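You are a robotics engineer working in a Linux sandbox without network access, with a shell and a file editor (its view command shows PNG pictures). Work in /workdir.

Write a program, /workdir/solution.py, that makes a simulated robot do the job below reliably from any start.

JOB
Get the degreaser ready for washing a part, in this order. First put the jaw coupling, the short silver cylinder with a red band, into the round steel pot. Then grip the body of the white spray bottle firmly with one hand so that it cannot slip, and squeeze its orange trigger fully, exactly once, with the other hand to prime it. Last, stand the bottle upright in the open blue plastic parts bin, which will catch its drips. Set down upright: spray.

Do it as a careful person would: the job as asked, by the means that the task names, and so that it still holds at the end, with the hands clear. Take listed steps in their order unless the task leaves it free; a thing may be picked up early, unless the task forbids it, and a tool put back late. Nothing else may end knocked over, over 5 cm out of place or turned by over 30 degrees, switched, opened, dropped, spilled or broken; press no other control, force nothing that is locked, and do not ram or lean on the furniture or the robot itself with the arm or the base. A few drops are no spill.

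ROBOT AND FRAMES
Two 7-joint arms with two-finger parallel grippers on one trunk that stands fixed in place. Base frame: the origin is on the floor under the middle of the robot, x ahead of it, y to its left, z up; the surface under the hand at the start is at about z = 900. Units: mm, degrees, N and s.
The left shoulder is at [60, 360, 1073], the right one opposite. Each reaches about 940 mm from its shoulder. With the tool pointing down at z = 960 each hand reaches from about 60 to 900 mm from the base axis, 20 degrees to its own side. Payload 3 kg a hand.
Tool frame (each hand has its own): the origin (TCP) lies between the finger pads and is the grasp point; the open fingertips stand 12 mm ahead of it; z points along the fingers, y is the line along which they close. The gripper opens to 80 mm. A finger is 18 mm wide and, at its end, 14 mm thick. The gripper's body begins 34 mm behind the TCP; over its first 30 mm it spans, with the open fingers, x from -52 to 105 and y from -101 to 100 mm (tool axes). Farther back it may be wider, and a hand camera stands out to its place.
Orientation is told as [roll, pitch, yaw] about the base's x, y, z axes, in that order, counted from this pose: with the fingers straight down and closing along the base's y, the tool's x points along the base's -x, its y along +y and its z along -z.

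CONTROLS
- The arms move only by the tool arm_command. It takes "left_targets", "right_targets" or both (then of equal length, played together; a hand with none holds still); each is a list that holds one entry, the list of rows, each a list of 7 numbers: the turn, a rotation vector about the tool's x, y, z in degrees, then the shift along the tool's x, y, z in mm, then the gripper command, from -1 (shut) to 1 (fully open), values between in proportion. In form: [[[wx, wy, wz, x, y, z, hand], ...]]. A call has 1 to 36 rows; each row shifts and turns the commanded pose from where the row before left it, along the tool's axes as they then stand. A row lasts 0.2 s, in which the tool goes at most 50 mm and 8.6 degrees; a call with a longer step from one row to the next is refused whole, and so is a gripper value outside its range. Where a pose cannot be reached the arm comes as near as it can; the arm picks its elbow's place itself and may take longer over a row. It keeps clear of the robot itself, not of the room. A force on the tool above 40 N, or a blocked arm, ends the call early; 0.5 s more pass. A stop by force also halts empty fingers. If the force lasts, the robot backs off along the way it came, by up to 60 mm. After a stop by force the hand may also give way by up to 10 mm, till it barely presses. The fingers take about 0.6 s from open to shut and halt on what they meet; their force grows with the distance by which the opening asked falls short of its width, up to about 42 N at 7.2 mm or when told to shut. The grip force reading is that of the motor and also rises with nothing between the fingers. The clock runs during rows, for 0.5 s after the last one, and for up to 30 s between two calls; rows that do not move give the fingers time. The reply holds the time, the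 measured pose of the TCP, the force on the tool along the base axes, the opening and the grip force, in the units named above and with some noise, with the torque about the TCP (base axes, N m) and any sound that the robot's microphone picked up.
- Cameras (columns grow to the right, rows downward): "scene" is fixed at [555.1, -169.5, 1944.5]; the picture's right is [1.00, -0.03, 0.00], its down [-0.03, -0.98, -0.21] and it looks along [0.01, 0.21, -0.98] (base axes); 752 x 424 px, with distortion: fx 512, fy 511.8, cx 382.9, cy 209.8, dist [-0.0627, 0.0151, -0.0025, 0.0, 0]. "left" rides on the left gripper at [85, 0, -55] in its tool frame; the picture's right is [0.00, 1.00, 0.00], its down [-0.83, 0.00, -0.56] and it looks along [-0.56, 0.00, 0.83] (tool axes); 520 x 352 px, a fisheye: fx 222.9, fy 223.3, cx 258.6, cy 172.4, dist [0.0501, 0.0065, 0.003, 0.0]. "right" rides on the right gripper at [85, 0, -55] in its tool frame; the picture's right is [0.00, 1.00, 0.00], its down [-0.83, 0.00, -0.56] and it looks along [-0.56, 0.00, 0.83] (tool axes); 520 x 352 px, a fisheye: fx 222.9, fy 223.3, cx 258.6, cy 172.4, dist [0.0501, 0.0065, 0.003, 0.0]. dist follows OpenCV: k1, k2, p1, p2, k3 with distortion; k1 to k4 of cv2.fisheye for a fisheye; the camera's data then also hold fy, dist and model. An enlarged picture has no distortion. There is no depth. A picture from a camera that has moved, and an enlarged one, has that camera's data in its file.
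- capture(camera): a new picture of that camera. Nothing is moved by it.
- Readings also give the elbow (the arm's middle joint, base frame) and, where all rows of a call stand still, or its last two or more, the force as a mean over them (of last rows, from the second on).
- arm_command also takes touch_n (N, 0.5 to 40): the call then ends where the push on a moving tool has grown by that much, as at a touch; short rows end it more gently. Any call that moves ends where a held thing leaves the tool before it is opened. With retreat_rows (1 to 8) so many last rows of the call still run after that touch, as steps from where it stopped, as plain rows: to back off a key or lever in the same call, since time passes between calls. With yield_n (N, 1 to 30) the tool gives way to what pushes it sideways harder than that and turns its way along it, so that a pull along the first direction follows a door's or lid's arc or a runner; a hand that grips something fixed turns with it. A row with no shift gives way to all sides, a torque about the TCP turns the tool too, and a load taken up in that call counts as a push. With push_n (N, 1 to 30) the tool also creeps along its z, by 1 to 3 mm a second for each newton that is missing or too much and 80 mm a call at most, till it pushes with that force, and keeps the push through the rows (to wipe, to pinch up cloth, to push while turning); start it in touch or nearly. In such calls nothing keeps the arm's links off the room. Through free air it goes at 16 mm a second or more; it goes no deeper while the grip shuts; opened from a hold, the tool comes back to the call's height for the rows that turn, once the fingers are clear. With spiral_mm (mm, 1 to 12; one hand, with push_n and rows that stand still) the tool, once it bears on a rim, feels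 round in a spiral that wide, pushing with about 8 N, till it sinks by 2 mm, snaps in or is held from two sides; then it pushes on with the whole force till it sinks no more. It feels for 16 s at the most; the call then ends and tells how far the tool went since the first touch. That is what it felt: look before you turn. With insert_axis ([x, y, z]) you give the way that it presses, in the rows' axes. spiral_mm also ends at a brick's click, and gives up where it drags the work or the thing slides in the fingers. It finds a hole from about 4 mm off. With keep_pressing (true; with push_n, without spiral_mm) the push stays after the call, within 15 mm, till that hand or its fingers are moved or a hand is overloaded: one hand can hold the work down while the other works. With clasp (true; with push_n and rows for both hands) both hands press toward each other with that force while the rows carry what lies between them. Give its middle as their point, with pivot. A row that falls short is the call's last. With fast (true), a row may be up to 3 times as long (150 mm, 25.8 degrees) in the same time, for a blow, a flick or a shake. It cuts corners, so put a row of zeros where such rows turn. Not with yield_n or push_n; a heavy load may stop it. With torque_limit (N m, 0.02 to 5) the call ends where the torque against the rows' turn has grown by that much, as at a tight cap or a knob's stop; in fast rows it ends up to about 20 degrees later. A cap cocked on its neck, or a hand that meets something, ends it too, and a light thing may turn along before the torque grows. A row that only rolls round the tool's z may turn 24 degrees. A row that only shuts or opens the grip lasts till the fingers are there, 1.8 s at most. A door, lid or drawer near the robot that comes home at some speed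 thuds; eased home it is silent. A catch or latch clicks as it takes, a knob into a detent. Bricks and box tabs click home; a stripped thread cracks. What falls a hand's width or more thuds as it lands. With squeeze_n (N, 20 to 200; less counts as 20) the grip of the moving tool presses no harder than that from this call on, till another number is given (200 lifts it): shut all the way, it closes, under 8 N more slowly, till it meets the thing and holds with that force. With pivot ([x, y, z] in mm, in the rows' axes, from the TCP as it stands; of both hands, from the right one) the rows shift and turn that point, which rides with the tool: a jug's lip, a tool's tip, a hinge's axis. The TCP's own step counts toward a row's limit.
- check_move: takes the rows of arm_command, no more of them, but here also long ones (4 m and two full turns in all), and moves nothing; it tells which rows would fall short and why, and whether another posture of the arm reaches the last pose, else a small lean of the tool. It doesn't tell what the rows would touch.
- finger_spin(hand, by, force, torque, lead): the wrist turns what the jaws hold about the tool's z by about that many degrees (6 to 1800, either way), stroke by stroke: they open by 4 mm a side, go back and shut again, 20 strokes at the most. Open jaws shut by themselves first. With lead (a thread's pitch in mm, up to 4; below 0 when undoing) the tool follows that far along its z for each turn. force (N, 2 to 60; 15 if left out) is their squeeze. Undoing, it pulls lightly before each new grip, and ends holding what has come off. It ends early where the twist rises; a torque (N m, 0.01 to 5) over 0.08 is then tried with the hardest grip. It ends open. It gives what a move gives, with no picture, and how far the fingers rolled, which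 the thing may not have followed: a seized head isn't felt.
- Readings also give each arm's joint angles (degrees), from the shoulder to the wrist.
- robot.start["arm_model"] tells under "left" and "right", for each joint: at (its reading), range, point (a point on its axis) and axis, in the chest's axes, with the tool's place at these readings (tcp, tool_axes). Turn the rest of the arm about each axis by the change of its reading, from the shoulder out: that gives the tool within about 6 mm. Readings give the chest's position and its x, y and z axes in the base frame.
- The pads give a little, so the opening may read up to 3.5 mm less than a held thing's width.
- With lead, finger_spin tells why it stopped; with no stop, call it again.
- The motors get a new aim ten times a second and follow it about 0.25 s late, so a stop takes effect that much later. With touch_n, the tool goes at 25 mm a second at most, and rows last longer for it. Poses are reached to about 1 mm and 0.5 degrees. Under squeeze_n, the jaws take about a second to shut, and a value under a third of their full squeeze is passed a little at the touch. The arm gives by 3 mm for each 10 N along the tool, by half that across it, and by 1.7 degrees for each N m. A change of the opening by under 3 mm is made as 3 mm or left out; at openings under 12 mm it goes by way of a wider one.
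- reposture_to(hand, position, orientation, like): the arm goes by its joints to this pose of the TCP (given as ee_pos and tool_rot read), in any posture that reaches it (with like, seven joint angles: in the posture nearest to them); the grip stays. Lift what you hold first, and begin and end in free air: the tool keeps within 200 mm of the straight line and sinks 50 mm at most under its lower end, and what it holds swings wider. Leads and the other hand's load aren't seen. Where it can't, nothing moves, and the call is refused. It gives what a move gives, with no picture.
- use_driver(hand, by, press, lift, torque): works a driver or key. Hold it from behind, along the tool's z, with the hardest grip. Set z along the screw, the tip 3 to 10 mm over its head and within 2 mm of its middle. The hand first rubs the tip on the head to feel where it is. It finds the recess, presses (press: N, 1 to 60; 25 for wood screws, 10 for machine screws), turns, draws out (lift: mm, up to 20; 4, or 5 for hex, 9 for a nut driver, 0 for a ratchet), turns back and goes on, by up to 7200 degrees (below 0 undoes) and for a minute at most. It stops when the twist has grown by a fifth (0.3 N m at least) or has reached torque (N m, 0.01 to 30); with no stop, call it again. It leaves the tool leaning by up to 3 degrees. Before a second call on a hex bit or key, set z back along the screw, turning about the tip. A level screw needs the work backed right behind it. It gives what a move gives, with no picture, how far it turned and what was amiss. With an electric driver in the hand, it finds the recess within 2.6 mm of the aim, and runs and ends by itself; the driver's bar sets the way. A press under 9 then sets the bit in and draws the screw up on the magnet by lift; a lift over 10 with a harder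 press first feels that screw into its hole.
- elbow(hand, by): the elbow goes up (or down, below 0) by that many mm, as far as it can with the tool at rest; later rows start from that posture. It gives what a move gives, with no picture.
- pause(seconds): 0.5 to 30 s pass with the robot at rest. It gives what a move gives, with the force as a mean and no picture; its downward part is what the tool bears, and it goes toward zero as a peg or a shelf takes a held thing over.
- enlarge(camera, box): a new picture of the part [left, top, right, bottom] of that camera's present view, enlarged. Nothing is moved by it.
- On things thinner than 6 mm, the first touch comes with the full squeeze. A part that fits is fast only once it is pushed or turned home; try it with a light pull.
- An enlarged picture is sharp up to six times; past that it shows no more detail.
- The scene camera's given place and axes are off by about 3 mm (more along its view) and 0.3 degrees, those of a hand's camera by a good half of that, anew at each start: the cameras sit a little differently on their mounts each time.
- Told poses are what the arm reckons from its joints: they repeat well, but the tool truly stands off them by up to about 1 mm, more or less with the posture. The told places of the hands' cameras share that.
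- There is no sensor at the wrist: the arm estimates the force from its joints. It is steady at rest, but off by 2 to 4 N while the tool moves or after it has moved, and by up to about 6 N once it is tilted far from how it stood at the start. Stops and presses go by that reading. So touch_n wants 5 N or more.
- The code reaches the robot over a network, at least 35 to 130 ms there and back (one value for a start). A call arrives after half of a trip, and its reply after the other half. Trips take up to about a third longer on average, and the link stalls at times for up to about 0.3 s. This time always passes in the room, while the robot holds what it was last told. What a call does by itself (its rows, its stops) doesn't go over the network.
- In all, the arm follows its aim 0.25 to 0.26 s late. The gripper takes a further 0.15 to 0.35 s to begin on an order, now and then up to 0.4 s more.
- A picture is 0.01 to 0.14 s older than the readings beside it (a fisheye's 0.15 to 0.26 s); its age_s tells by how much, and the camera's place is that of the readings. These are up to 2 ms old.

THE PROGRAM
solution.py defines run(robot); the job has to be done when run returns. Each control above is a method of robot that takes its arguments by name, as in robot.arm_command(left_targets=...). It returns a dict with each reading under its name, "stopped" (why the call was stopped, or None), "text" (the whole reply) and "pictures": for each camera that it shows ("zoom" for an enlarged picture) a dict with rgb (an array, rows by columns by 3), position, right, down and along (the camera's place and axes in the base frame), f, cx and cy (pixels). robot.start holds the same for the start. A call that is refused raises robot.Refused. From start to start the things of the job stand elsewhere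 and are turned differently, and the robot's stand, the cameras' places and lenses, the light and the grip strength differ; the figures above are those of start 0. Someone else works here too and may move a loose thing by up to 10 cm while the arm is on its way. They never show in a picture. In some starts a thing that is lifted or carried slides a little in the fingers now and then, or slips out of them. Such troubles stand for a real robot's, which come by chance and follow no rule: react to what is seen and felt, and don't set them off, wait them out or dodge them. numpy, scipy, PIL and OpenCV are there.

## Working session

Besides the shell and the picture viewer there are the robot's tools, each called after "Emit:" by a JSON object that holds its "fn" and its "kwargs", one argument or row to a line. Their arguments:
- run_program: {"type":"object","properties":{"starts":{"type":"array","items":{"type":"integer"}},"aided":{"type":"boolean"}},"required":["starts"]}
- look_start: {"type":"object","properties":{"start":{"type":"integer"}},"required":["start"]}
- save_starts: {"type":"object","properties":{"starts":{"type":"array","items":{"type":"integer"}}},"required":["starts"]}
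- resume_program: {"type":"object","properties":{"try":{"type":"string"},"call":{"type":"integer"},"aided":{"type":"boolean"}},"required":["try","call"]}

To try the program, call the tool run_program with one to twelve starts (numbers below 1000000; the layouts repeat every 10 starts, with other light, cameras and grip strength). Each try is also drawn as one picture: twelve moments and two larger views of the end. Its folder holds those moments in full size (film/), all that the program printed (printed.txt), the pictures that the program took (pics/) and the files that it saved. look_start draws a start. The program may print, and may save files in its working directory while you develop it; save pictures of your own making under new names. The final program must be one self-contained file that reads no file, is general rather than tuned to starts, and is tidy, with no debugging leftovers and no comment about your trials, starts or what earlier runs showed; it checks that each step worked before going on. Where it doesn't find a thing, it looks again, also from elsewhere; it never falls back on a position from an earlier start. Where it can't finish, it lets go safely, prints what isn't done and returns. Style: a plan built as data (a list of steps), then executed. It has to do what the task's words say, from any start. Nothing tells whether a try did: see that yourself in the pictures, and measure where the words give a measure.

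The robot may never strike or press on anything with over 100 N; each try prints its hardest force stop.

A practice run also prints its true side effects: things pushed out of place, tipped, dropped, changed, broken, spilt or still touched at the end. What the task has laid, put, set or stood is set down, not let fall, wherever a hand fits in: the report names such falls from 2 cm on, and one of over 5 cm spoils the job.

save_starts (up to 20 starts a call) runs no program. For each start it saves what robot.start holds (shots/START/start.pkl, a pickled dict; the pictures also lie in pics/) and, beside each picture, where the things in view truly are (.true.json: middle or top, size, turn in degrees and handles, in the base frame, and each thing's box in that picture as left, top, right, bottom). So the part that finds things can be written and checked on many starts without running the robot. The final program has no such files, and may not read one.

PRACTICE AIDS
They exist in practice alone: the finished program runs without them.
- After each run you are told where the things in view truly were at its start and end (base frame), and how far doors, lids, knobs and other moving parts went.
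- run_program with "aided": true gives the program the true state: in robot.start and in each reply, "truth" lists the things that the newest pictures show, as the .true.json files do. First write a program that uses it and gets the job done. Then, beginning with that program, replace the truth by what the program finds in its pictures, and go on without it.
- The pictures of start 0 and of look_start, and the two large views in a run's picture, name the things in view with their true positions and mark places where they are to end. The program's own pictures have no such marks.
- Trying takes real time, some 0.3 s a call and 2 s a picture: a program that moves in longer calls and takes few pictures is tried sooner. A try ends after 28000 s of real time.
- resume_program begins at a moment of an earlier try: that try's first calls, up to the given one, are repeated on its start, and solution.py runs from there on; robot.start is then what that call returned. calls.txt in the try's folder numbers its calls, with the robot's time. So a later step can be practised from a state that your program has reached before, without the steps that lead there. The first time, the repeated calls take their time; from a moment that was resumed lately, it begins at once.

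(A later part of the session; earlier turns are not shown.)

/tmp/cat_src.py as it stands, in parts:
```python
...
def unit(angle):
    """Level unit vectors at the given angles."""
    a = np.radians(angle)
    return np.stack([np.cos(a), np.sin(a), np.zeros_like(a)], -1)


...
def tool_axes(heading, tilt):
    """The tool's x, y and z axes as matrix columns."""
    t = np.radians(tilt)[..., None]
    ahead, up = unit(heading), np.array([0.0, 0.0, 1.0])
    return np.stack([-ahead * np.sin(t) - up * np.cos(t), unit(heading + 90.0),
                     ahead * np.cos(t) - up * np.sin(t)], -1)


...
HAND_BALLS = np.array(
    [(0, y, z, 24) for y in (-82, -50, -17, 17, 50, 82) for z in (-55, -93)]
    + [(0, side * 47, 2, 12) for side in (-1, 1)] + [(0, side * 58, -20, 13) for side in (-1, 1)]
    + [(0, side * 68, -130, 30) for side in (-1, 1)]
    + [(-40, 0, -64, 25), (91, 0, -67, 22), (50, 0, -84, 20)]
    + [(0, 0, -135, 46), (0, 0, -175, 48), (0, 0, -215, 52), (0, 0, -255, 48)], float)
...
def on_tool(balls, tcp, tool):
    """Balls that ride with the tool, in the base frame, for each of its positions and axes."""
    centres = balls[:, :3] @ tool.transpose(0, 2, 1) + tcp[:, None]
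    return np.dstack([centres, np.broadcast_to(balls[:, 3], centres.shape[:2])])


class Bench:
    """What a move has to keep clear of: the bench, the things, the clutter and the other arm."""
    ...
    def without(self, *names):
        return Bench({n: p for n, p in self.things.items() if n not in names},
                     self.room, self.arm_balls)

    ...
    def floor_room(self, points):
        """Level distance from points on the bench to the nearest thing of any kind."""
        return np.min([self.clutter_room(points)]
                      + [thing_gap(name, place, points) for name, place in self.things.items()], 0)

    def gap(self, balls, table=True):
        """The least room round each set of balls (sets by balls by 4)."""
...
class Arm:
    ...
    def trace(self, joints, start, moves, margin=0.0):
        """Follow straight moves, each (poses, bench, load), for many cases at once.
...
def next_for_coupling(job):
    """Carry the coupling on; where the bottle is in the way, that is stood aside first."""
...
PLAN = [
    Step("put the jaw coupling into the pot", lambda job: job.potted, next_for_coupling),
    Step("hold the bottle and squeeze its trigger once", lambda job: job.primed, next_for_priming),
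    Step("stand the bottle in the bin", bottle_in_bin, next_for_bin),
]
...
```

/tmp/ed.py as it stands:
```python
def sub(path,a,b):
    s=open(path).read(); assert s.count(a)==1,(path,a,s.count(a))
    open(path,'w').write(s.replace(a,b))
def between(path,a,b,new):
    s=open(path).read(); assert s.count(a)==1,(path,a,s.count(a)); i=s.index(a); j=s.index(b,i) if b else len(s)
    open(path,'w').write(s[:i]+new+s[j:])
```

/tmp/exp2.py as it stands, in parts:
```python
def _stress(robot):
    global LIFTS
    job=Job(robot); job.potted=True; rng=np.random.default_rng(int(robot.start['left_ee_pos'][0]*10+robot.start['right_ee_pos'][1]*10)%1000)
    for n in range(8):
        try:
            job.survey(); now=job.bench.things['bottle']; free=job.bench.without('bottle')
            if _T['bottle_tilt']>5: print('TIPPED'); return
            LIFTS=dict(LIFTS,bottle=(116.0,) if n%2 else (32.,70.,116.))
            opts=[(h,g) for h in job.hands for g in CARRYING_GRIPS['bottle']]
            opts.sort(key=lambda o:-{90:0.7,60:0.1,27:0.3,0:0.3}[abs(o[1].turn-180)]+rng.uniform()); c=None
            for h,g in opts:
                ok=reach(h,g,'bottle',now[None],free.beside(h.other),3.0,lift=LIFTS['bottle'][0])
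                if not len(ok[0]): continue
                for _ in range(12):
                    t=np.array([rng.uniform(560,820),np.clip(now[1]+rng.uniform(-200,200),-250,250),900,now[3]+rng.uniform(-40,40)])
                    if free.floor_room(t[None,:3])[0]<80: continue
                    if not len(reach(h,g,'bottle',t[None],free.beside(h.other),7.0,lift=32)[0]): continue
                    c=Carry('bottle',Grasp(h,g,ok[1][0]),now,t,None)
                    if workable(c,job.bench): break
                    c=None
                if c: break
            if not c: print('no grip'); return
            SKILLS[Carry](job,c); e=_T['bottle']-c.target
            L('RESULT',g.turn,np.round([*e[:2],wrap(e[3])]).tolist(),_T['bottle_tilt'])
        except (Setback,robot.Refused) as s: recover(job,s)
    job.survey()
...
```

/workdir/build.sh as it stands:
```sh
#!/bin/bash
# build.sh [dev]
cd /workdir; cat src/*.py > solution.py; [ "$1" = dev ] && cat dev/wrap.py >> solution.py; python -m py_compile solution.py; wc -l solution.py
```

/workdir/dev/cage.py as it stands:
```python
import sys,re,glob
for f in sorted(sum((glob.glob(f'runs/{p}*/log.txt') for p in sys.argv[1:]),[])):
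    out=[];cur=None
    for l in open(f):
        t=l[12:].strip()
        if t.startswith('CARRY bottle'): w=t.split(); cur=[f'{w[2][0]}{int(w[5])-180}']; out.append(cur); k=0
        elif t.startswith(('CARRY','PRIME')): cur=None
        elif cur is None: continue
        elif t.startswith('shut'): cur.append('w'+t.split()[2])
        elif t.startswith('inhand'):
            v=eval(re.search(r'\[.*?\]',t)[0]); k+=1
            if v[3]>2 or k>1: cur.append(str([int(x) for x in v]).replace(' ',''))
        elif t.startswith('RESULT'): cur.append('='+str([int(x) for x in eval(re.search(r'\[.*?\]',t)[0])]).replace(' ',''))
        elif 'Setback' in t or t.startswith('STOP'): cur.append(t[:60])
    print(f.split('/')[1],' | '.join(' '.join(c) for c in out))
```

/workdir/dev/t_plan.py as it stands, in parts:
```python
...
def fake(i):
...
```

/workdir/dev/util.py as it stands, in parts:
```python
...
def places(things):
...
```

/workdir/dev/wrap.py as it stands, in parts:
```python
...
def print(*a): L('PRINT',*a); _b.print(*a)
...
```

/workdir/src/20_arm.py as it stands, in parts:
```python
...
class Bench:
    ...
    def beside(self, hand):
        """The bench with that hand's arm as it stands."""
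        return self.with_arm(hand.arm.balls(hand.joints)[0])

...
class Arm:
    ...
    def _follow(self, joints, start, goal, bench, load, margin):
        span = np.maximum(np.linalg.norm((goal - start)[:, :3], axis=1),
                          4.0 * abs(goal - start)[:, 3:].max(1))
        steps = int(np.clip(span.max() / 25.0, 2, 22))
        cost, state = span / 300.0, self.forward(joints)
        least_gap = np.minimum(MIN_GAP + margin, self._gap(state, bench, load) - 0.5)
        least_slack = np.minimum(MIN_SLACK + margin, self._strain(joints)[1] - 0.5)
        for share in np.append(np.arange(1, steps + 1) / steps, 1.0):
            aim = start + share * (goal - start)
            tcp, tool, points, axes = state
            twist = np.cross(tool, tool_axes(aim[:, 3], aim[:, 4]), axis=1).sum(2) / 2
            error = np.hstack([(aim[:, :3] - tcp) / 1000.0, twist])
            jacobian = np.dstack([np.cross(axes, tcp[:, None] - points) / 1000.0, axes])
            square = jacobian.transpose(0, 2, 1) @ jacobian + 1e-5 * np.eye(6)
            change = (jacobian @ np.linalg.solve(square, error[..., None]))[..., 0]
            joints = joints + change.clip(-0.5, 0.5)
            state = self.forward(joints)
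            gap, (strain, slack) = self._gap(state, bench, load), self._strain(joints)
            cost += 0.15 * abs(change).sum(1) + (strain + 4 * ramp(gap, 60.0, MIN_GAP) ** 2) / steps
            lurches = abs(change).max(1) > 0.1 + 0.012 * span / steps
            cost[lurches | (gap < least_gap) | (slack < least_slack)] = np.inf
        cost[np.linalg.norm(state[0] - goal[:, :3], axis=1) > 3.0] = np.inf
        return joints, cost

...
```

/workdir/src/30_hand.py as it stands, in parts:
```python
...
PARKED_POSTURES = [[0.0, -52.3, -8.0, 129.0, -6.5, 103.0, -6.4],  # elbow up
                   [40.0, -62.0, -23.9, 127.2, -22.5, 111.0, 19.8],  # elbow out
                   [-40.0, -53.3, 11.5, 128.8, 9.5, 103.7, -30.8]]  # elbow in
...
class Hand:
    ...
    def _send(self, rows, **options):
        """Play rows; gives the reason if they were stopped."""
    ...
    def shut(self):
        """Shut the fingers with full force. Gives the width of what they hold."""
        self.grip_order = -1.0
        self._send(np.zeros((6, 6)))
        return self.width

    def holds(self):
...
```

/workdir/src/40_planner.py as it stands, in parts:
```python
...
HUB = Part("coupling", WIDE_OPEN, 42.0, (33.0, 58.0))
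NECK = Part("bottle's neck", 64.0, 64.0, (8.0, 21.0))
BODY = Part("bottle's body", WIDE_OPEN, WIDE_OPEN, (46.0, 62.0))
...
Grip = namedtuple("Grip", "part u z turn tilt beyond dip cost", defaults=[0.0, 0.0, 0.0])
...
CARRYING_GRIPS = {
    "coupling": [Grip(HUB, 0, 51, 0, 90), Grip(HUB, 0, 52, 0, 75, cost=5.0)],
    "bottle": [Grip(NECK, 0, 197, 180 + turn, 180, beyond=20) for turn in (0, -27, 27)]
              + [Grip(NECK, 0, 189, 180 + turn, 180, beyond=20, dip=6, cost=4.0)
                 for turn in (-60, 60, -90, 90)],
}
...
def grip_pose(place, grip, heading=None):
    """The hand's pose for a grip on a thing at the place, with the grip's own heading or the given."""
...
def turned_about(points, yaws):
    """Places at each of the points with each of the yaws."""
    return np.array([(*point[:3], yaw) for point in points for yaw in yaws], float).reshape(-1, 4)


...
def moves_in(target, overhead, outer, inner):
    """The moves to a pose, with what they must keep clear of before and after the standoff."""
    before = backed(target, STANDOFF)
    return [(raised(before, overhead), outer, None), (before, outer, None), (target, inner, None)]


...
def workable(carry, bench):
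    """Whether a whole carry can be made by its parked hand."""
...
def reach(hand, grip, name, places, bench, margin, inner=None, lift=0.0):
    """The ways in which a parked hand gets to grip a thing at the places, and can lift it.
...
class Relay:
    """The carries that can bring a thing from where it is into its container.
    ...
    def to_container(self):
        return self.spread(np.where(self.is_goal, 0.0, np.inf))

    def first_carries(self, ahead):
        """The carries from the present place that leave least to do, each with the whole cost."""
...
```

Emit:
{"fn": "run_program", "kwargs": {
  "starts": [26,37,39,35,13,41,38,30,44,45,21,29],
  "aided": true
}}

```text
start 26: the program ran to its end; ended at 565 s after 304 calls; force stops 0; side effects: none; picture: runs/024_start26/film.png
truly, at the start (base frame, mm): jaw coupling middle [773.0, -247.0, 928.0], turned -154.0 degrees; oil pot middle [523.0, -22.0, 940.0], turned 19.0 degrees; degreaser spray middle [722.0, 122.0, 1035.0], turned -177.0 degrees; degreaser spray trigger middle [758.0, 124.0, 1125.0], turned to -0.0 degrees (shut 0.0, open 20.0); blue parts bin top [502.0, 312.0, 904.0], turned -168.0 degrees; blue parts bin middle [502.0, 312.0, 945.0], turned -168.0 degrees; housing blank middle [350.0, 220.0, 915.0], turned -93.0 degrees; belt pulley middle [600.0, -261.0, 915.0], turned -93.0 degrees; housing blank middle [350.0, 100.0, 915.0], turned -86.0 degrees; sponge middle [370.0, -220.0, 916.0]; housing blank middle [350.0, -20.0, 915.0], turned -79.0 degrees
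truly, at the end (base frame, mm): jaw coupling middle [773.0, -247.0, 928.0], turned -154.0 degrees; oil pot middle [523.0, -22.0, 940.0], turned 19.0 degrees; degreaser spray middle [675.0, -59.0, 1035.0], turned 150.0 degrees; degreaser spray trigger middle [707.0, -78.0, 1125.0], turned to -0.0 degrees (shut 0.0, open 20.0); blue parts bin top [502.0, 312.0, 904.0], turned -168.0 degrees; bow shackle middle [350.0, -506.0, 910.0], turned -93.0 degrees; bow shackle middle [470.0, -506.0, 910.0], turned -86.0 degrees; housing blank middle [350.0, 220.0, 915.0], turned -93.0 degrees; sponge middle [370.0, -220.0, 916.0]; blue parts bin middle [502.0, 312.0, 945.0], turned -168.0 degrees
truly, parts that move: degreaser spray trigger turns from 0 (shut) to 20 (open) degrees: -0 at the start, -0 to -0 on the way, -0 at the end

start 37: the program ran to its end; ended at 550 s after 310 calls; force stops 0; side effects: none; picture: runs/024_start37/film.png
truly, at the start (base frame, mm): jaw coupling middle [749.0, -318.0, 928.0], turned -164.0 degrees; oil pot middle [695.0, -194.0, 940.0], turned -6.0 degrees; degreaser spray middle [574.0, -213.0, 1035.0], turned 121.0 degrees; degreaser spray trigger middle [593.0, -245.0, 1125.0], turned to -0.0 degrees (shut 0.0, open 20.0); blue parts bin top [718.0, 249.0, 904.0], turned 144.0 degrees; bow shackle middle [520.0, -506.0, 910.0], turned -86.0 degrees; bow shackle middle [400.0, -506.0, 910.0], turned -93.0 degrees; sponge middle [420.0, -220.0, 916.0]; housing blank middle [400.0, 100.0, 915.0], turned -86.0 degrees; housing blank middle [400.0, 220.0, 915.0], turned -93.0 degrees; belt pulley middle [650.0, -472.0, 915.0], turned -93.0 degrees; housing blank middle [400.0, -20.0, 915.0], turned -79.0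 degrees
truly, at the end (base frame, mm): jaw coupling middle [749.0, -318.0, 928.0], turned -164.0 degrees; oil pot middle [695.0, -194.0, 940.0], turned -6.0 degrees; degreaser spray middle [793.0, -36.0, 1035.0], turned -179.0 degrees; degreaser spray trigger middle [830.0, -35.0, 1125.0], turned to -0.0 degrees (shut 0.0, open 20.0); blue parts bin top [718.0, 249.0, 904.0], turned 144.0 degrees; bow shackle middle [400.0, -506.0, 910.0], turned -93.0 degrees; housing blank middle [400.0, 220.0, 915.0], turned -93.0 degrees; bow shackle middle [520.0, -506.0, 910.0], turned -86.0 degrees; sponge middle [420.0, -220.0, 916.0]
truly, parts that move: degreaser spray trigger turns from 0 (shut) to 20 (open) degrees: -0 at the start, -0 to -0 on the way, -0 at the end; main bench screw drawer slides from 0 (shut) to 400 (open) mm: 0 at the start, 0 to 0 on the way, 0 at the end

start 39: the program ran to its end; ended at 576 s after 324 calls; force stops 0; side effects: none; picture: runs/024_start39/film.png
truly, at the start (base frame, mm): jaw coupling middle [770.0, -253.0, 928.0], turned -48.0 degrees; oil pot middle [469.0, 163.0, 940.0], turned 77.0 degrees; degreaser spray middle [706.0, -118.0, 1035.0], turned -170.0 degrees; degreaser spray trigger middle [743.0, -111.0, 1125.0], turned to -0.0 degrees (shut 0.0, open 20.0); blue parts bin top [675.0, 209.0, 904.0], turned -15.0 degrees; blue parts bin middle [675.0, 209.0, 945.0], turned -15.0 degrees; belt pulley middle [600.0, -253.0, 915.0], turned -93.0 degrees; sponge middle [370.0, -270.0, 916.0]; housing blank middle [350.0, 170.0, 915.0], turned -93.0 degrees; housing blank middle [350.0, -70.0, 915.0], turned -79.0 degrees; bow shackle middle [470.0, -556.0, 910.0], turned -86.0 degrees
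truly, at the end (base frame, mm): jaw coupling middle [770.0, -253.0, 928.0], turned -48.0 degrees; oil pot middle [469.0, 163.0, 940.0], turned 77.0 degrees; degreaser spray middle [745.0, 7.0, 1035.0], turned 157.0 degrees; degreaser spray trigger middle [779.0, -8.0, 1125.0], turned to -0.0 degrees (shut 0.0, open 20.0); blue parts bin top [675.0, 209.0, 904.0], turned -15.0 degrees; bow shackle middle [350.0, -556.0, 910.0], turned -93.0 degrees; sponge middle [370.0, -270.0, 916.0]; bow shackle middle [470.0, -556.0, 910.0], turned -86.0 degrees
truly, parts that move: degreaser spray trigger turns from 0 (shut) to 20 (open) degrees: -0 at the start, -0 to -0 on the way, -0 at the end

start 35: the program ran to its end; ended at 555 s after 324 calls; force stops 1, the hardest at 40 N; side effects: none; picture: runs/024_start35/film.png
truly, at the start (base frame, mm): jaw coupling middle [633.0, -123.0, 928.0], turned -78.0 degrees; oil pot middle [642.0, 31.0, 940.0], turned 53.0 degrees; degreaser spray middle [758.0, -119.0, 1035.0], turned -178.0 degrees; degreaser spray trigger middle [795.0, -118.0, 1125.0], turned to -0.0 degrees (shut 0.0, open 20.0); blue parts bin top [812.0, 240.0, 904.0], turned -160.0 degrees; sponge middle [420.0, -220.0, 916.0]; blue parts bin middle [812.0, 240.0, 945.0], turned -160.0 degrees; housing blank middle [400.0, 220.0, 915.0], turned -93.0 degrees; housing blank middle [400.0, 100.0, 915.0], turned -86.0 degrees; housing blank middle [400.0, -20.0, 915.0], turned -79.0 degrees; bow shackle middle [400.0, -506.0, 910.0], turned -93.0 degrees; belt pulley middle [650.0, -406.0, 915.0], turned -93.0 degrees; bow shackle middle [520.0, -506.0, 910.0], turned -86.0 degrees
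truly, at the end (base frame, mm): jaw coupling middle [633.0, -123.0, 928.0], turned -78.0 degrees; oil pot middle [642.0, 31.0, 940.0], turned 53.0 degrees; degreaser spray middle [632.0, -253.0, 1035.0], turned 165.0 degrees; degreaser spray trigger middle [668.0, -263.0, 1125.0], turned to -0.0 degrees (shut 0.0, open 20.0); blue parts bin top [812.0, 240.0, 904.0], turned -160.0 degrees; bow shackle middle [400.0, -506.0, 910.0], turned -93.0 degrees; housing blank middle [400.0, 220.0, 915.0], turned -93.0 degrees; bow shackle middle [520.0, -506.0, 910.0], turned -86.0 degrees; sponge middle [420.0, -220.0, 916.0]
truly, parts that move: degreaser spray trigger turns from 0 (shut) to 20 (open) degrees: -0 at the start, -0 to -0 on the way, -0 at the end

start 13: the program ran to its end; ended at 554 s after 318 calls; force stops 0; side effects: none; picture: runs/024_start13/film.png
truly, at the start (base frame, mm): jaw coupling middle [756.0, -225.0, 928.0], turned -11.0 degrees; oil pot middle [569.0, 132.0, 940.0], turned -155.0 degrees; degreaser spray middle [799.0, 96.0, 1035.0], turned -8.0 degrees; degreaser spray trigger middle [762.0, 101.0, 1125.0], turned to -0.0 degrees (shut 0.0, open 20.0); blue parts bin top [908.0, 296.0, 904.0], turned 2.0 degrees; housing blank middle [400.0, 220.0, 915.0], turned -93.0 degrees; sponge middle [420.0, -220.0, 916.0]; housing blank middle [400.0, 100.0, 915.0], turned -86.0 degrees; belt pulley middle [650.0, -234.0, 915.0], turned -93.0 degrees; housing blank middle [400.0, -20.0, 915.0], turned -79.0 degrees
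truly, at the end (base frame, mm): jaw coupling middle [756.0, -225.0, 928.0], turned -11.0 degrees; oil pot middle [569.0, 132.0, 940.0], turned -155.0 degrees; degreaser spray middle [756.0, 163.0, 1035.0], turned -26.0 degrees; degreaser spray trigger middle [723.0, 180.0, 1125.0], turned to -0.0 degrees (shut 0.0, open 20.0); blue parts bin top [908.0, 296.0, 904.0], turned 2.0 degrees; bow shackle middle [400.0, -506.0, 910.0], turned -93.0 degrees; housing blank middle [400.0, 220.0, 915.0], turned -93.0 degrees; bow shackle middle [520.0, -506.0, 910.0], turned -86.0 degrees; sponge middle [420.0, -220.0, 916.0]
truly, parts that move: degreaser spray trigger turns from 0 (shut) to 20 (open) degrees: -0 at the start, -0 to -0 on the way, -0 at the end

start 41: the program ran to its end; ended at 600 s after 327 calls; force stops 0; side effects: none; picture: runs/024_start41/film.png
truly, at the start (base frame, mm): jaw coupling middle [690.0, -462.0, 928.0], turned 85.0 degrees; oil pot middle [616.0, -112.0, 940.0], turned -19.0 degrees; degreaser spray middle [796.0, -220.0, 1035.0], turned 179.0 degrees; degreaser spray trigger middle [833.0, -221.0, 1125.0], turned to -0.0 degrees (shut 0.0, open 20.0); blue parts bin top [626.0, 244.0, 904.0], turned 126.0 degrees; belt pulley middle [600.0, -456.0, 915.0], turned -93.0 degrees; blue parts bin middle [626.0, 244.0, 945.0], turned 126.0 degrees; sponge middle [370.0, -270.0, 916.0]; bow shackle middle [470.0, -556.0, 910.0], turned -86.0 degrees; housing blank middle [350.0, 50.0, 915.0], turned -86.0 degrees; housing blank middle [350.0, 170.0, 915.0], turned -93.0 degrees; bow shackle middle [350.0, -556.0, 910.0], turned -93.0 degrees; hand file middle [750.0, -550.0, 911.0], turned -93.0 degrees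; housing blank middle [350.0, -70.0, 915.0], turned -79.0 degrees
truly, at the end (base frame, mm): jaw coupling middle [690.0, -462.0, 928.0], turned 85.0 degrees; oil pot middle [616.0, -112.0, 940.0], turned -19.0 degrees; degreaser spray middle [712.0, 110.0, 1035.0], turned 166.0 degrees; degreaser spray trigger middle [748.0, 101.0, 1125.0], turned to -0.0 degrees (shut 0.0, open 20.0); blue parts bin top [626.0, 244.0, 904.0], turned 126.0 degrees; bow shackle middle [350.0, -556.0, 910.0], turned -93.0 degrees; sponge middle [370.0, -270.0, 916.0]; bow shackle middle [470.0, -556.0, 910.0], turned -86.0 degrees
truly, parts that move: degreaser spray trigger turns from 0 (shut) to 20 (open) degrees: -0 at the start, -0 to -0 on the way, -0 at the end

start 38: the program ran to its end; ended at 567 s after 315 calls; force stops 0; side effects: none; picture: runs/024_start38/film.png
truly, at the start (base frame, mm): jaw coupling middle [649.0, 133.0, 928.0], turned -96.0 degrees; oil pot middle [611.0, 271.0, 940.0], turned -123.0 degrees; degreaser spray middle [756.0, 94.0, 1035.0], turned -146.0 degrees; degreaser spray trigger middle [787.0, 115.0, 1125.0], turned to -0.0 degrees (shut 0.0, open 20.0); blue parts bin top [874.0, 326.0, 904.0], turned -112.0 degrees; housing blank middle [450.0, 270.0, 915.0], turned -93.0 degrees; housing blank middle [450.0, 30.0, 915.0], turned -79.0 degrees; sponge middle [470.0, -170.0, 916.0]; housing blank middle [450.0, 150.0, 915.0], turned -86.0 degrees
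truly, at the end (base frame, mm): jaw coupling middle [649.0, 133.0, 928.0], turned -96.0 degrees; oil pot middle [611.0, 271.0, 940.0], turned -123.0 degrees; degreaser spray middle [698.0, 14.0, 1035.0], turned -143.0 degrees; degreaser spray trigger middle [727.0, 36.0, 1125.0], turned to -0.0 degrees (shut 0.0, open 20.0); blue parts bin top [874.0, 326.0, 904.0], turned -112.0 degrees; bow shackle middle [450.0, -456.0, 910.0], turned -93.0 degrees; housing blank middle [450.0, 270.0, 915.0], turned -93.0 degrees
truly, parts that move: degreaser spray trigger turns from 0 (shut) to 20 (open) degrees: -0 at the start, -0 to -0 on the way, -0 at the end; main bench screw drawer slides from 0 (shut) to 400 (open) mm: 0 at the start, 0 to 0 on the way, 0 at the end

start 30: the program ran to its end; ended at 577 s after 313 calls; force stops 0; side effects: none; picture: runs/024_start30/film.png
truly, at the start (base frame, mm): jaw coupling middle [775.0, -229.0, 928.0], turned 113.0 degrees; oil pot middle [574.0, 49.0, 940.0], turned -29.0 degrees; degreaser spray middle [752.0, 116.0, 1035.0], turned 1.0 degrees; degreaser spray trigger middle [715.0, 115.0, 1125.0], turned to -0.0 degrees (shut 0.0, open 20.0); blue parts bin top [635.0, 256.0, 904.0], turned -98.0 degrees; blue parts bin middle [635.0, 256.0, 945.0], turned -98.0 degrees; sponge middle [420.0, -220.0, 916.0]; housing blank middle [400.0, -20.0, 915.0], turned -79.0 degrees; housing blank middle [400.0, 220.0, 915.0], turned -93.0 degrees; belt pulley middle [591.0, -320.0, 915.0], turned -93.0 degrees; housing blank middle [400.0, 100.0, 915.0], turned -86.0 degrees
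truly, at the end (base frame, mm): jaw coupling middle [775.0, -229.0, 928.0], turned 113.0 degrees; oil pot middle [574.0, 49.0, 940.0], turned -29.0 degrees; degreaser spray middle [575.0, -165.0, 1035.0], turned -16.0 degrees; degreaser spray trigger middle [540.0, -155.0, 1125.0], turned to -0.0 degrees (shut 0.0, open 20.0); blue parts bin top [635.0, 256.0, 904.0], turned -98.0 degrees; bow shackle middle [400.0, -506.0, 910.0], turned -93.0 degrees; housing blank middle [400.0, 220.0, 915.0], turned -93.0 degrees; bow shackle middle [520.0, -506.0, 910.0], turned -86.0 degrees; sponge middle [420.0, -220.0, 916.0]
truly, parts that move: degreaser spray trigger turns from 0 (shut) to 20 (open) degrees: -0 at the start, -0 to -0 on the way, -0 at the end

start 44: the program ran to its end; ended at 532 s after 310 calls; force stops 0; side effects: none; picture: runs/024_start44/film.png
truly, at the start (base frame, mm): jaw coupling middle [713.0, -268.0, 928.0], turned -34.0 degrees; oil pot middle [631.0, -39.0, 940.0], turned -26.0 degrees; degreaser spray middle [792.0, -142.0, 1035.0], turned -75.0 degrees; degreaser spray trigger middle [783.0, -106.0, 1125.0], turned to -0.0 degrees (shut 0.0, open 20.0); blue parts bin top [849.0, 167.0, 904.0], turned 77.0 degrees; housing blank middle [350.0, 220.0, 915.0], turned -93.0 degrees; housing blank middle [350.0, 100.0, 915.0], turned -86.0 degrees; belt pulley middle [600.0, -399.0, 915.0], turned -93.0 degrees; bow shackle middle [470.0, -506.0, 910.0], turned -86.0 degrees; housing blank middle [350.0, -20.0, 915.0], turned -79.0 degrees; hand file middle [750.0, -500.0, 911.0], turned -93.0 degrees
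truly, at the end (base frame, mm): jaw coupling middle [713.0, -268.0, 928.0], turned -34.0 degrees; oil pot middle [631.0, -39.0, 940.0], turned -26.0 degrees; degreaser spray middle [749.0, -171.0, 1035.0], turned 19.0 degrees; degreaser spray trigger middle [714.0, -183.0, 1125.0], turned to -0.0 degrees (shut 0.0, open 20.0); blue parts bin top [849.0, 167.0, 904.0], turned 77.0 degrees; bow shackle middle [350.0, -506.0, 910.0], turned -93.0 degrees; bow shackle middle [470.0, -506.0, 910.0], turned -86.0 degrees; housing blank middle [350.0, 220.0, 915.0], turned -93.0 degrees; sponge middle [370.0, -220.0, 916.0]
truly, parts that move: degreaser spray trigger turns from 0 (shut) to 20 (open) degrees: -0 at the start, -0 to -0 on the way, -0 at the end

start 45: the program ran to its end; ended at 580 s after 316 calls; force stops 0; side effects: none; picture: runs/024_start45/film.png
truly, at the start (base frame, mm): jaw coupling middle [633.0, -123.0, 928.0], turned -78.0 degrees; oil pot middle [642.0, 31.0, 940.0], turned 53.0 degrees; degreaser spray middle [758.0, -119.0, 1035.0], turned -178.0 degrees; degreaser spray trigger middle [795.0, -118.0, 1125.0], turned to -0.0 degrees (shut 0.0, open 20.0); blue parts bin top [812.0, 240.0, 904.0], turned -160.0 degrees; sponge middle [420.0, -220.0, 916.0]; housing blank middle [400.0, 100.0, 915.0], turned -86.0 degrees; housing blank middle [400.0, 220.0, 915.0], turned -93.0 degrees; housing blank middle [400.0, -20.0, 915.0], turned -79.0 degrees; belt pulley middle [650.0, -406.0, 915.0], turned -93.0 degrees
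truly, at the end (base frame, mm): jaw coupling middle [633.0, -123.0, 928.0], turned -78.0 degrees; oil pot middle [642.0, 31.0, 940.0], turned 53.0 degrees; degreaser spray middle [650.0, -250.0, 1035.0], turned -156.0 degrees; degreaser spray trigger middle [684.0, -235.0, 1125.0], turned to -0.0 degrees (shut 0.0, open 20.0); blue parts bin top [812.0, 240.0, 904.0], turned -160.0 degrees; bow shackle middle [400.0, -506.0, 910.0], turned -93.0 degrees; housing blank middle [400.0, 220.0, 915.0], turned -93.0 degrees; bow shackle middle [520.0, -506.0, 910.0], turned -86.0 degrees; sponge middle [420.0, -220.0, 916.0]
truly, parts that move: degreaser spray trigger turns from 0 (shut) to 20 (open) degrees: -0 at the start, -0 to -0 on the way, -0 at the end; main bench screw drawer slides from 0 (shut) to 400 (open) mm: 0 at the start, 0 to 0 on the way, 0 at the end

start 21: the program ran to its end; ended at 579 s after 329 calls; force stops 0; side effects: none; picture: runs/024_start21/film.png
truly, at the start (base frame, mm): jaw coupling middle [690.0, -462.0, 928.0], turned 85.0 degrees; oil pot middle [616.0, -112.0, 940.0], turned -19.0 degrees; degreaser spray middle [796.0, -220.0, 1035.0], turned 179.0 degrees; degreaser spray trigger middle [833.0, -221.0, 1125.0], turned to -0.0 degrees (shut 0.0, open 20.0); blue parts bin top [626.0, 244.0, 904.0], turned 126.0 degrees; belt pulley middle [600.0, -456.0, 915.0], turned -93.0 degrees; bow shackle middle [470.0, -556.0, 910.0], turned -86.0 degrees; housing blank middle [350.0, 50.0, 915.0], turned -86.0 degrees; sponge middle [370.0, -270.0, 916.0]; housing blank middle [350.0, -70.0, 915.0], turned -79.0 degrees; housing blank middle [350.0, 170.0, 915.0], turned -93.0 degrees; bow shackle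 middle [350.0, -556.0, 910.0], turned -93.0 degrees; blue parts bin middle [626.0, 244.0, 945.0], turned 126.0 degrees; hand file middle [750.0, -550.0, 911.0], turned -93.0 degrees
truly, at the end (base frame, mm): jaw coupling middle [690.0, -462.0, 928.0], turned 85.0 degrees; oil pot middle [616.0, -112.0, 940.0], turned -19.0 degrees; degreaser spray middle [712.0, -248.0, 1035.0], turned -121.0 degrees; degreaser spray trigger middle [731.0, -217.0, 1125.0], turned to -0.0 degrees (shut 0.0, open 20.0); blue parts bin top [626.0, 244.0, 904.0], turned 126.0 degrees; bow shackle middle [350.0, -556.0, 910.0], turned -93.0 degrees; sponge middle [370.0, -270.0, 916.0]; bow shackle middle [470.0, -556.0, 910.0], turned -86.0 degrees
truly, parts that move: degreaser spray trigger turns from 0 (shut) to 20 (open) degrees: -0 at the start, -0 to -0 on the way, -0 at the end

start 29: the program ran to its end; ended at 548 s after 317 calls; force stops 0; side effects: none; picture: runs/024_start29/film.png
truly, at the start (base frame, mm): jaw coupling middle [770.0, -253.0, 928.0], turned -48.0 degrees; oil pot middle [469.0, 163.0, 940.0], turned 77.0 degrees; degreaser spray middle [706.0, -118.0, 1035.0], turned -170.0 degrees; degreaser spray trigger middle [743.0, -111.0, 1125.0], turned to -0.0 degrees (shut 0.0, open 20.0); blue parts bin top [675.0, 209.0, 904.0], turned -15.0 degrees; belt pulley middle [600.0, -253.0, 915.0], turned -93.0 degrees; blue parts bin middle [675.0, 209.0, 945.0], turned -15.0 degrees; sponge middle [370.0, -270.0, 916.0]; housing blank middle [350.0, 170.0, 915.0], turned -93.0 degrees; housing blank middle [350.0, 50.0, 915.0], turned -86.0 degrees; housing blank middle [350.0, -70.0, 915.0], turned -79.0 degrees
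truly, at the end (base frame, mm): jaw coupling middle [770.0, -253.0, 928.0], turned -48.0 degrees; oil pot middle [469.0, 163.0, 940.0], turned 77.0 degrees; degreaser spray middle [632.0, 14.0, 1035.0], turned 153.0 degrees; degreaser spray trigger middle [665.0, -2.0, 1125.0], turned to -0.0 degrees (shut 0.0, open 20.0); blue parts bin top [675.0, 209.0, 904.0], turned -15.0 degrees; bow shackle middle [350.0, -556.0, 910.0], turned -93.0 degrees; sponge middle [370.0, -270.0, 916.0]; bow shackle middle [470.0, -556.0, 910.0], turned -86.0 degrees
truly, parts that move: degreaser spray trigger turns from 0 (shut) to 20 (open) degrees: -0 at the start, -0 to -0 on the way, -0 at the end
```

```bash
cd /workdir && python dev/cage.py 024 | cut -c1-330; grep -B4 -A4 "STOP" runs/024_start35/log.txt | cut -c1-200
```

```text
024_start13 r-90 w15.4 =[0,2,-1] | l90 w15.4 =[-2,-1,0] | l90 w16.2 =[0,-1,-1] | l90 w15.7 =[-1,-1,1] | l-90 w16.2 =[1,0,1] | l-90 w15.7 =[2,-1,1] | l-90 w16.2 =[-1,-1,1] | l-90 w15.4 =[1,-1,1]
024_start21 r90 w16.1 =[1,-2,-1] | l-90 w14.2 =[0,1,-2] | r90 w14.9 =[0,0,0] | r-90 w16.0 =[-2,2,-2] | r-90 w15.7 =[-1,2,0] | r-90 w15.1 =[-2,1,2] | r-90 w16.6 =[-1,1,-1] | r-90 w16.3 =[1,-1,0]
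024_start26 r90 w14.4 =[1,0,-1] | r90 w14.8 =[1,-2,-1] | r90 w14.8 =[0,-3,0] | r90 w14.4 =[1,-1,-1] | r0 w16.6 =[3,0,2] | r90 w14.4 =[0,0,0] | r-27 w15.9 =[0,-3,6] | r0 w16.6 =[1,-2,5]
024_start29 l-90 w15.6 =[-1,0,-1] | l-90 w15.2 =[-1,-1,-1] | r90 w18.0 =[2,-2,1] | r90 w16.4 =[0,0,4] | l-90 w15.2 =[-1,0,0] | r90 w17.6 =[2,-2,2] | r90 w19.8 =[1,-2,2] | l90 STOP stopped in row 1 (left hand): the held thing left the t w15.8 =[-1,2,0]
024_start30 r-90 w14.5 =[2,0,1] | r-90 w14.8 =[3,0,1] | r-90 w15.1 =[4,2,0] | r-90 w14.5 =[3,3,1] | r-90 w14.8 =[1,2,-1] | r-90 w15.1 =[4,1,0] | r-90 w15.4 =[4,1,1] | r-90 w15.4 =[3,-1,0]
024_start35 r90 w14.4 =[0,1,0] | r-90 w14.4 =[1,1,-1] | l-90 STOP stopped in row 1 (left hand): the force on the tool pas w15.1 =[0,-1,1] | l-90 w14.8 =[-1,-1,-2] | l-90 w15.1 =[0,0,-1] | l-90 w15.8 =[-1,1,0] | l-90 w15.1 =[1,-1,-1] | l-90 w14.8 =[-3,-2,1]
024_start37 r-27 w15.4 =[1,0,-1] | r0 w16.6 =[4,2,-3] | r90 w15.4 =[0,-1,-1] | r90 w14.9 =[-2,2,0] | r0 w16.8 =[3,0,-3] | l-90 w14.9 =[-1,0,0] | l-90 w13.9 =[1,-1,0] | r90 w14.2 =[0,0,0]
024_start38 r-27 w16.1 =[3,1,7] | r90 w15.0 =[0,2,0] | r90 w15.7 =[0,0,1] | r90 w15.7 =[2,2,0] | l-90 w16.4 =[0,0,2] | l-90 w15.4 =[-1,2,1] | l-90 w15.4 =[-1,1,-1] | l-90 w15.0 =[0,0,1]
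024_start39 r90 w15.0 =[1,-1,-1] | r90 w15.1 =[0,0,0] | r90 w14.5 =[0,1,-1] | r90 w14.6 =[0,-1,-1] | l-90 w15.8 =[-1,2,-2] | l-90 w15.7 =[0,1,0] | l-90 w14.4 =[0,2,-1] | r90 w14.5 =[1,0,1]
024_start41 r90 w15.1 =[0,1,-1] | r90 w14.1 =[1,-1,0] | r90 w14.6 =[-2,0,0] | l-90 w15.0 =[-1,0,0] | l-90 w14.5 =[0,0,0] | l-90 w15.0 =[0,0,0] | l-90 w14.6 =[1,-2,0] | l-90 w15.1 =[-1,2,-1]
024_start44 r-27 w15.8 [14,-3,-63,2] =[-4,0,4] | r-27 w15.8 =[-3,4,6] | r-27 w15.8 =[-2,1,0] | r-27 w15.8 =[-5,0,6] | r-90 w15.4 =[0,0,-1] | r-90 w16.2 =[2,0,-2] | l90 w14.6 =[1,2,0] | r90 w15.5 =[0,2,0]
024_start45 l-90 w15.5 =[0,0,0] | r-90 w14.8 =[-3,-1,0] | l-90 w15.8 =[-1,1,-1] | l-90 w15.1 =[0,0,-2] | r90 w15.1 =[1,1,-1] | l-90 w15.8 =[-1,-1,-3] | r-90 w15.1 =[-1,-1,2] | r-90 w15.5 =[-4,-1,-1]
[100   169] track left bottle True [568.0, -248.0, 900.0, -1.0] err [2.1, 0.6, 0.0, -0.6] tilt 0 tcp z 1083.1
[103   172] track left bottle True [568.0, -248.0, 900.0, -0.0] err [1.7, 0.9, 0.0, -0.4] tilt 0 tcp z 1083.0
[104   174] feel left left 0.3 z 1083.2 w 64.1 [-1.6, -1.6, -1.1]
[106   175] track left bottle True [568.0, -248.0, 900.0, -0.0] err [1.7, 1.2, 0.0, -0.4] tilt 0 tcp z 1083.2
[108   178] STOP stopped in row 1 (left hand): the force on the tool passed its limit at 40 N (the readings are from after the stop); the commanded pose is now the measured one
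[108   178] shut left 15.1 28.7
[110   181]   inhand [17.0, -1.0, -55.0, 1.0] z 1120.8 w 14.8
[112   184] move left [758.0, -234.0, 1121.0, 115.0, 180.0] off 0.8 dq 1.0 w 14.8
[113   188] feel left left 8.5 z 1089.5 w 14.8 [-2.6, -5.1, 7.4]
```

```bash
cd /workdir && python - <<'E'
import sys; sys.path.insert(0,'/tmp')
from ed import *
sub('src/30_hand.py','''        self._send(np.zeros((6, 6)))
        return self.width
''','''        if self._send(np.zeros((6, 6))):
            self._send(np.zeros((4, 6)))
        return self.width
''')
sub('src/40_planner.py','(8.0, 21.0)','(8.0, 22.5)')
sub('src/40_planner.py','dip=6, cost=4.0)','dip=6, cost=2.0)')
E
cat > dev/t_rand.py <<'E'
import sys; sys.path.insert(0,'dev')
from t_plan import *
def posture(job,k):
    for h in job.hands:
        j,_=h.arm.trace(np.radians(PARKED_POSTURES[k]),h.parking+[1,0,0,0,0],[(h.parking,Bench({},job.bench.room*0+999),None)])
        h.reading[h.name+'_joint angles']=np.degrees(j[0])
RAD={'coupling':26,'pot':50,'bottle':55,'bin':115}
def fits(job,n,p):
    return job.bench.without(n).floor_room(p[None,:3])[0]>RAD[n]*(0.8 if n=='bin' else 1)+12
def make(seed):
    rng=np.random.default_rng(seed); job=fake(seed%10); T=job.bench.things
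    if seed<1000:
        n=['bottle','bottle','coupling','pot','bin'][seed//10%5]
        for _ in range(100):
            p=T[n]+np.append(unit(rng.uniform(0,360))*rng.uniform(50,100),rng.uniform(-6,6))
            if fits(job,n,p): T[n]=p; break
    else:
        T.clear()
        for n,(x0,x1,y0,y1) in {'bin':(500,910,115,330),'bottle':(570,820,-220,125),'pot':(470,700,-200,325),'coupling':(630,775,-460,135)}.items():
            for _ in range(300):
                p=np.array([rng.uniform(x0,x1),rng.uniform(y0,y1),900,rng.uniform(-180,180)])
                if job.bench.floor_room(p[None,:3])[0]>RAD[n]+35: break
            T[n]=p
    return job
def solve(job):
    steps=list(PLAN); out=[]; k=0; fails=0; posture(job,0)
    for n in range(12):
        while steps and steps[0].is_done(job): steps.pop(0)
        if not steps: return 'OK',out
        a=steps[0].next_action(job)
        if a is None:
            fails+=1; k=(k+1)%3; out.append('~')
            if fails==3: return 'FAIL',out
            posture(job,k); continue
        fails=0
        if type(a).__name__=='Carry':
            g=a.grasp.grip; job.bench.things[a.thing]=a.target
            out.append(f"{a.grasp.hand.name[0]}{'c' if a.thing=='coupling' else g.turn-180 if g.part is NECK else 'H'}{'>' if a.container else ''}")
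            if a.container=='pot': job.potted=True; del job.bench.things['coupling']
        else: job.primed=True; out.append('P')
    return 'LONG',out
if __name__=='__main__':
    for seed in map(int,sys.argv[1:]):
        job=make(seed); d={k[:3]:np.round(v[[0,1,3]]).astype(int).tolist() for k,v in job.bench.things.items()}; t=time.time()
        r,out=solve(job); print(seed,r,' '.join(out),round(time.time()-t),d if r!='OK' else '',flush=True)
E
export OMP_NUM_THREADS=1 OPENBLAS_NUM_THREADS=1
(python dev/t_rand.py $(seq 0 49) > /tmp/ra.txt 2>&1 &) ; sleep 2; (python dev/t_rand.py $(seq 1000 1049) > /tmp/rb.txt 2>&1 &) ; sleep 570; wc -l /tmp/r[ab].txt
```

```text
  37 /tmp/ra.txt
  50 /tmp/rb.txt
  87 total
```

```bash
sleep 420; cd /workdir; wc -l /tmp/r[ab].txt; cat /tmp/r[ab].txt | grep -v " OK "; cat /tmp/r[ab].txt | grep " OK " | awk '{print NF-3}' | sort | uniq -c; grep "~" /tmp/r[ab].txt | grep OK
```

```text
  50 /tmp/ra.txt
  50 /tmp/rb.txt
 100 total
13 FAIL rc> ~ ~ ~ 34 {'cou': [756, -225, -11], 'pot': [569, 132, -155], 'bot': [863, 26, 176], 'bin': [908, 296, -88]}
37 LONG l-27 l0 l0 l0 l0 l0 l0 l0 l0 l0 l0 l0 147 {'cou': [749, -318, -164], 'pot': [671, -274, -11], 'bot': [572, -210, -59], 'bin': [718, 249, 54]}
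     18 3
     64 4
     16 5
```

```bash
cd /workdir && cat > /tmp/d37.py <<'E'
import sys; sys.path.insert(0,'dev')
from t_rand import *
job=make(37); posture(job,0); job.bench.things['bottle']=np.array([525,75,900,-100.])
r=Relay('coupling',job.hands,job.bench,False)
for hand,grip,served,over,costs in r.links: print(hand.name,grip.tilt,'src',r.places[served[r.is_source[served]]][:,3],'goal',r.places[served[r.is_goal[served]]][:,3])
for c,k in sorted(r.first_carries(r.to_container()),key=lambda o:o[0])[:6]: print(round(c,1),say(k),workable(k,job.bench))
h=job.hands[1]; b=job.bench.without('coupling')
for yaw in range(-120,121,30):
    p=grip_pose(np.append(job.bench.things['coupling'][:3],yaw),CARRYING_GRIPS['coupling'][0]); B=on_tool(HAND_BALLS,p[None,:3],tool_axes(p[None,3],p[None,4]))[0]
    gp=b.gap(B[:,None]); print(yaw,round(gp.min(),1),HAND_BALLS[gp.argmin()],np.isfinite(h.arm.trace(h.joints,h.pose,moves_in(p,150,b,b),3)[1]))
E
python /tmp/d37.py
cat > dev/t_coup.py <<'E'
import sys; sys.path.insert(0,'dev')
from t_rand import *
for seed in map(int,sys.argv[1:]):
    rng=np.random.default_rng(seed); job=fake(seed%10); T=job.bench.things
    for _ in range(100):
        p=T['coupling']+np.append(unit(rng.uniform(0,360))*rng.uniform(55,100),0)
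        if fits(job,'coupling',p): T['coupling']=p; break
    d={k[:3]:np.round(v[[0,1,3]]).astype(int).tolist() for k,v in T.items()}; room=job.bench.without('coupling').floor_room(p[None,:3])[0]
    out=[];k=0;posture(job,0);ok=False
    for n in range(6):
        a=next_for_coupling(job)
        if a is None: k=(k+1)%3; posture(job,k); out.append('~'); continue
        out.append(a.grasp.hand.name[0]+a.thing[0]); T[a.thing]=a.target
        if a.container=='pot': ok=True; break
    print(seed,'OK' if ok else 'FAIL',' '.join(out),'room',round(room),'' if ok else d,flush=True)
E
export OMP_NUM_THREADS=1 OPENBLAS_NUM_THREADS=1
(python dev/t_coup.py $(seq 0 99) > /tmp/ca.txt 2>&1 &) ; sleep 2; timeout 540 python dev/t_coup.py $(seq 100 199) > /tmp/cb.txt 2>&1; wc -l /tmp/c[ab].txt; cat /tmp/c[ab].txt | grep -v " OK "
```

```text
left 90 src [] goal []
left 75 src [] goal []
right 90 src [-60. -45. -30. -15.   0. -60. -45. -30. -15.   0.] goal [-90. -75. -60. -45. -30. -15.   0.  15.  30.  45.  60.  75.  90. 105.
 -90. -75. -60. -45. -30. -15.   0.  15.  30.  45.  60.  75.  90. 105.]
right 75 src [] goal [-75. -60. -45. -30. -15.   0.  15.  30.  45.  60.  75.  90. 105. -75.
 -60. -45. -30. -15.   0.  15.  30.  45.  60.  75.  90. 105.]
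21.5 carry coupling right coupling turn 0 tilt 90 over 150 [ 749. -318.  900.  -30.] -> [ 671. -274.  906.  -15.] pot False
21.5 carry coupling right coupling turn 0 tilt 90 over 150 [ 749. -318.  900.  -30.] -> [ 671. -274.  906.  -30.] pot False
21.6 carry coupling right coupling turn 0 tilt 90 over 150 [ 749. -318.  900.  -30.] -> [ 671. -274.  906.    0.] pot False
inf carry coupling right coupling turn 0 tilt 90 over 150 [ 749. -318.  900.  -60.] -> [ 749. -318.  900.  -60.] None False
inf carry coupling right coupling turn 0 tilt 90 over 150 [ 749. -318.  900.  -60.] -> [ 749. -318.  900.  -45.] None False
inf carry coupling right coupling turn 0 tilt 90 over 150 [ 749. -318.  900.  -60.] -> [ 749. -318.  900.  -30.] None False
-120 -13.0 [  0. -58. -20.  13.] [False]
-90 -13.0 [  0. -58. -20.  13.] [False]
-60 16.7 [  0. -47.   2.  12.] [ True]
-30 19.0 [ 91.   0. -67.  22.] [ True]
0 17.1 [ 0. 47.  2. 12.] [ True]
30 -12.5 [  0.  58. -20.  13.] [False]
60 -13.0 [  0.  58. -20.  13.] [False]
90 -13.0 [  0.  58. -20.  13.] [False]
120 14.3 [-40.   0. -64.  25.] [ True]
  97 /tmp/ca.txt
 100 /tmp/cb.txt
 197 total
```

```bash
cd /workdir && sed -i 's/self._gap(state, bench, load) - 0.5)/self._gap(state, bench, load) - 1.5)/' src/20_arm.py && python /tmp/d37.py | sed -n 5,7p; cat > /tmp/d13.py <<'E'
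import sys; sys.path.insert(0,'dev')
from t_rand import *
job=fake(3); posture(job,0); b=Bench({},job.bench.room*0+999)
G_={'side':[Grip(NECK,0,189,180+t,180,beyond=20) for t in (-90,90,-60,60,0,27,-27)],'105':[Grip(NECK,0,189,180+t,180,beyond=20) for t in (-105,105)],'head':[Grip(NECK,0,255,0,42),Grip(NECK,6,258,180,54)]}
yaws=list(range(0,360,15))
for y in (-200,-60,80,200):
  for x in (700,760,820,870,920):
    pl=turned_about([[x,y,900]],yaws); s=[' ']*24
    for k,ch in (('head','h'),('105','5'),('side','.')):
        for h in job.hands:
            for g in G_[k]:
                for i in reach(h,g,'bottle',pl,b.beside(h.other),3.0,lift=32)[0]: s[i]=ch
    print(y,x,'|'+''.join(s)+'|')
E
python /tmp/d13.py
```

```text
right 75 src [] goal [-75. -60. -45. -30. -15.   0.  15.  30.  45.  60.  75.  90. 105. -75.
 -60. -45. -30. -15.   0.  15.  30.  45.  60.  75.  90. 105.]
21.5 carry coupling right coupling turn 0 tilt 90 over 150 [ 749. -318.  900.  -30.] -> [ 671. -274.  906.  -15.] pot True
-200 700 |........................|
-200 760 |........................|
-200 820 |.............5..........|
-200 870 |............55..........|
-200 920 |...........5 h5.........|
-60 700 |........................|
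-60 760 |........................|
-60 820 |........................|
-60 870 |............55..........|
-60 920 |........ .5     5.......|
80 700 |........................|
80 760 |........................|
80 820 |........................|
80 870 |.....5 . .5h5...........|
80 920 |.....5       5..........|
200 700 |........................|
200 760 |........................|
200 820 |...........5............|
200 870 |...........55...........|
200 920 |...... . .5h 5..........|
```

```bash
cd /workdir && python - <<'E'
import sys; sys.path.insert(0,'/tmp')
from ed import *
sub('src/40_planner.py','''              + [Grip(NECK, 0, 189, 180 + turn, 180, beyond=20, dip=6, cost=2.0)
                 for turn in (-60, 60, -90, 90)],''','''              + [Grip(NECK, 0, 189, 180 + side * turn, 180, beyond=20, dip=6, cost=cost)
                 for side in (-1, 1) for turn, cost in ((60, 2.0), (88, 2.0), (104, 12.0))],''')
E
sed -i 's/{90:0.7,60:0.1,27:0.3,0:0.3}/{104:2,88:0.1,60:0.7,27:0.3,0:0.3}/' /tmp/exp2.py && ./build.sh dev && cat /tmp/exp2.py >> solution.py
```

```text
1534 solution.py
```

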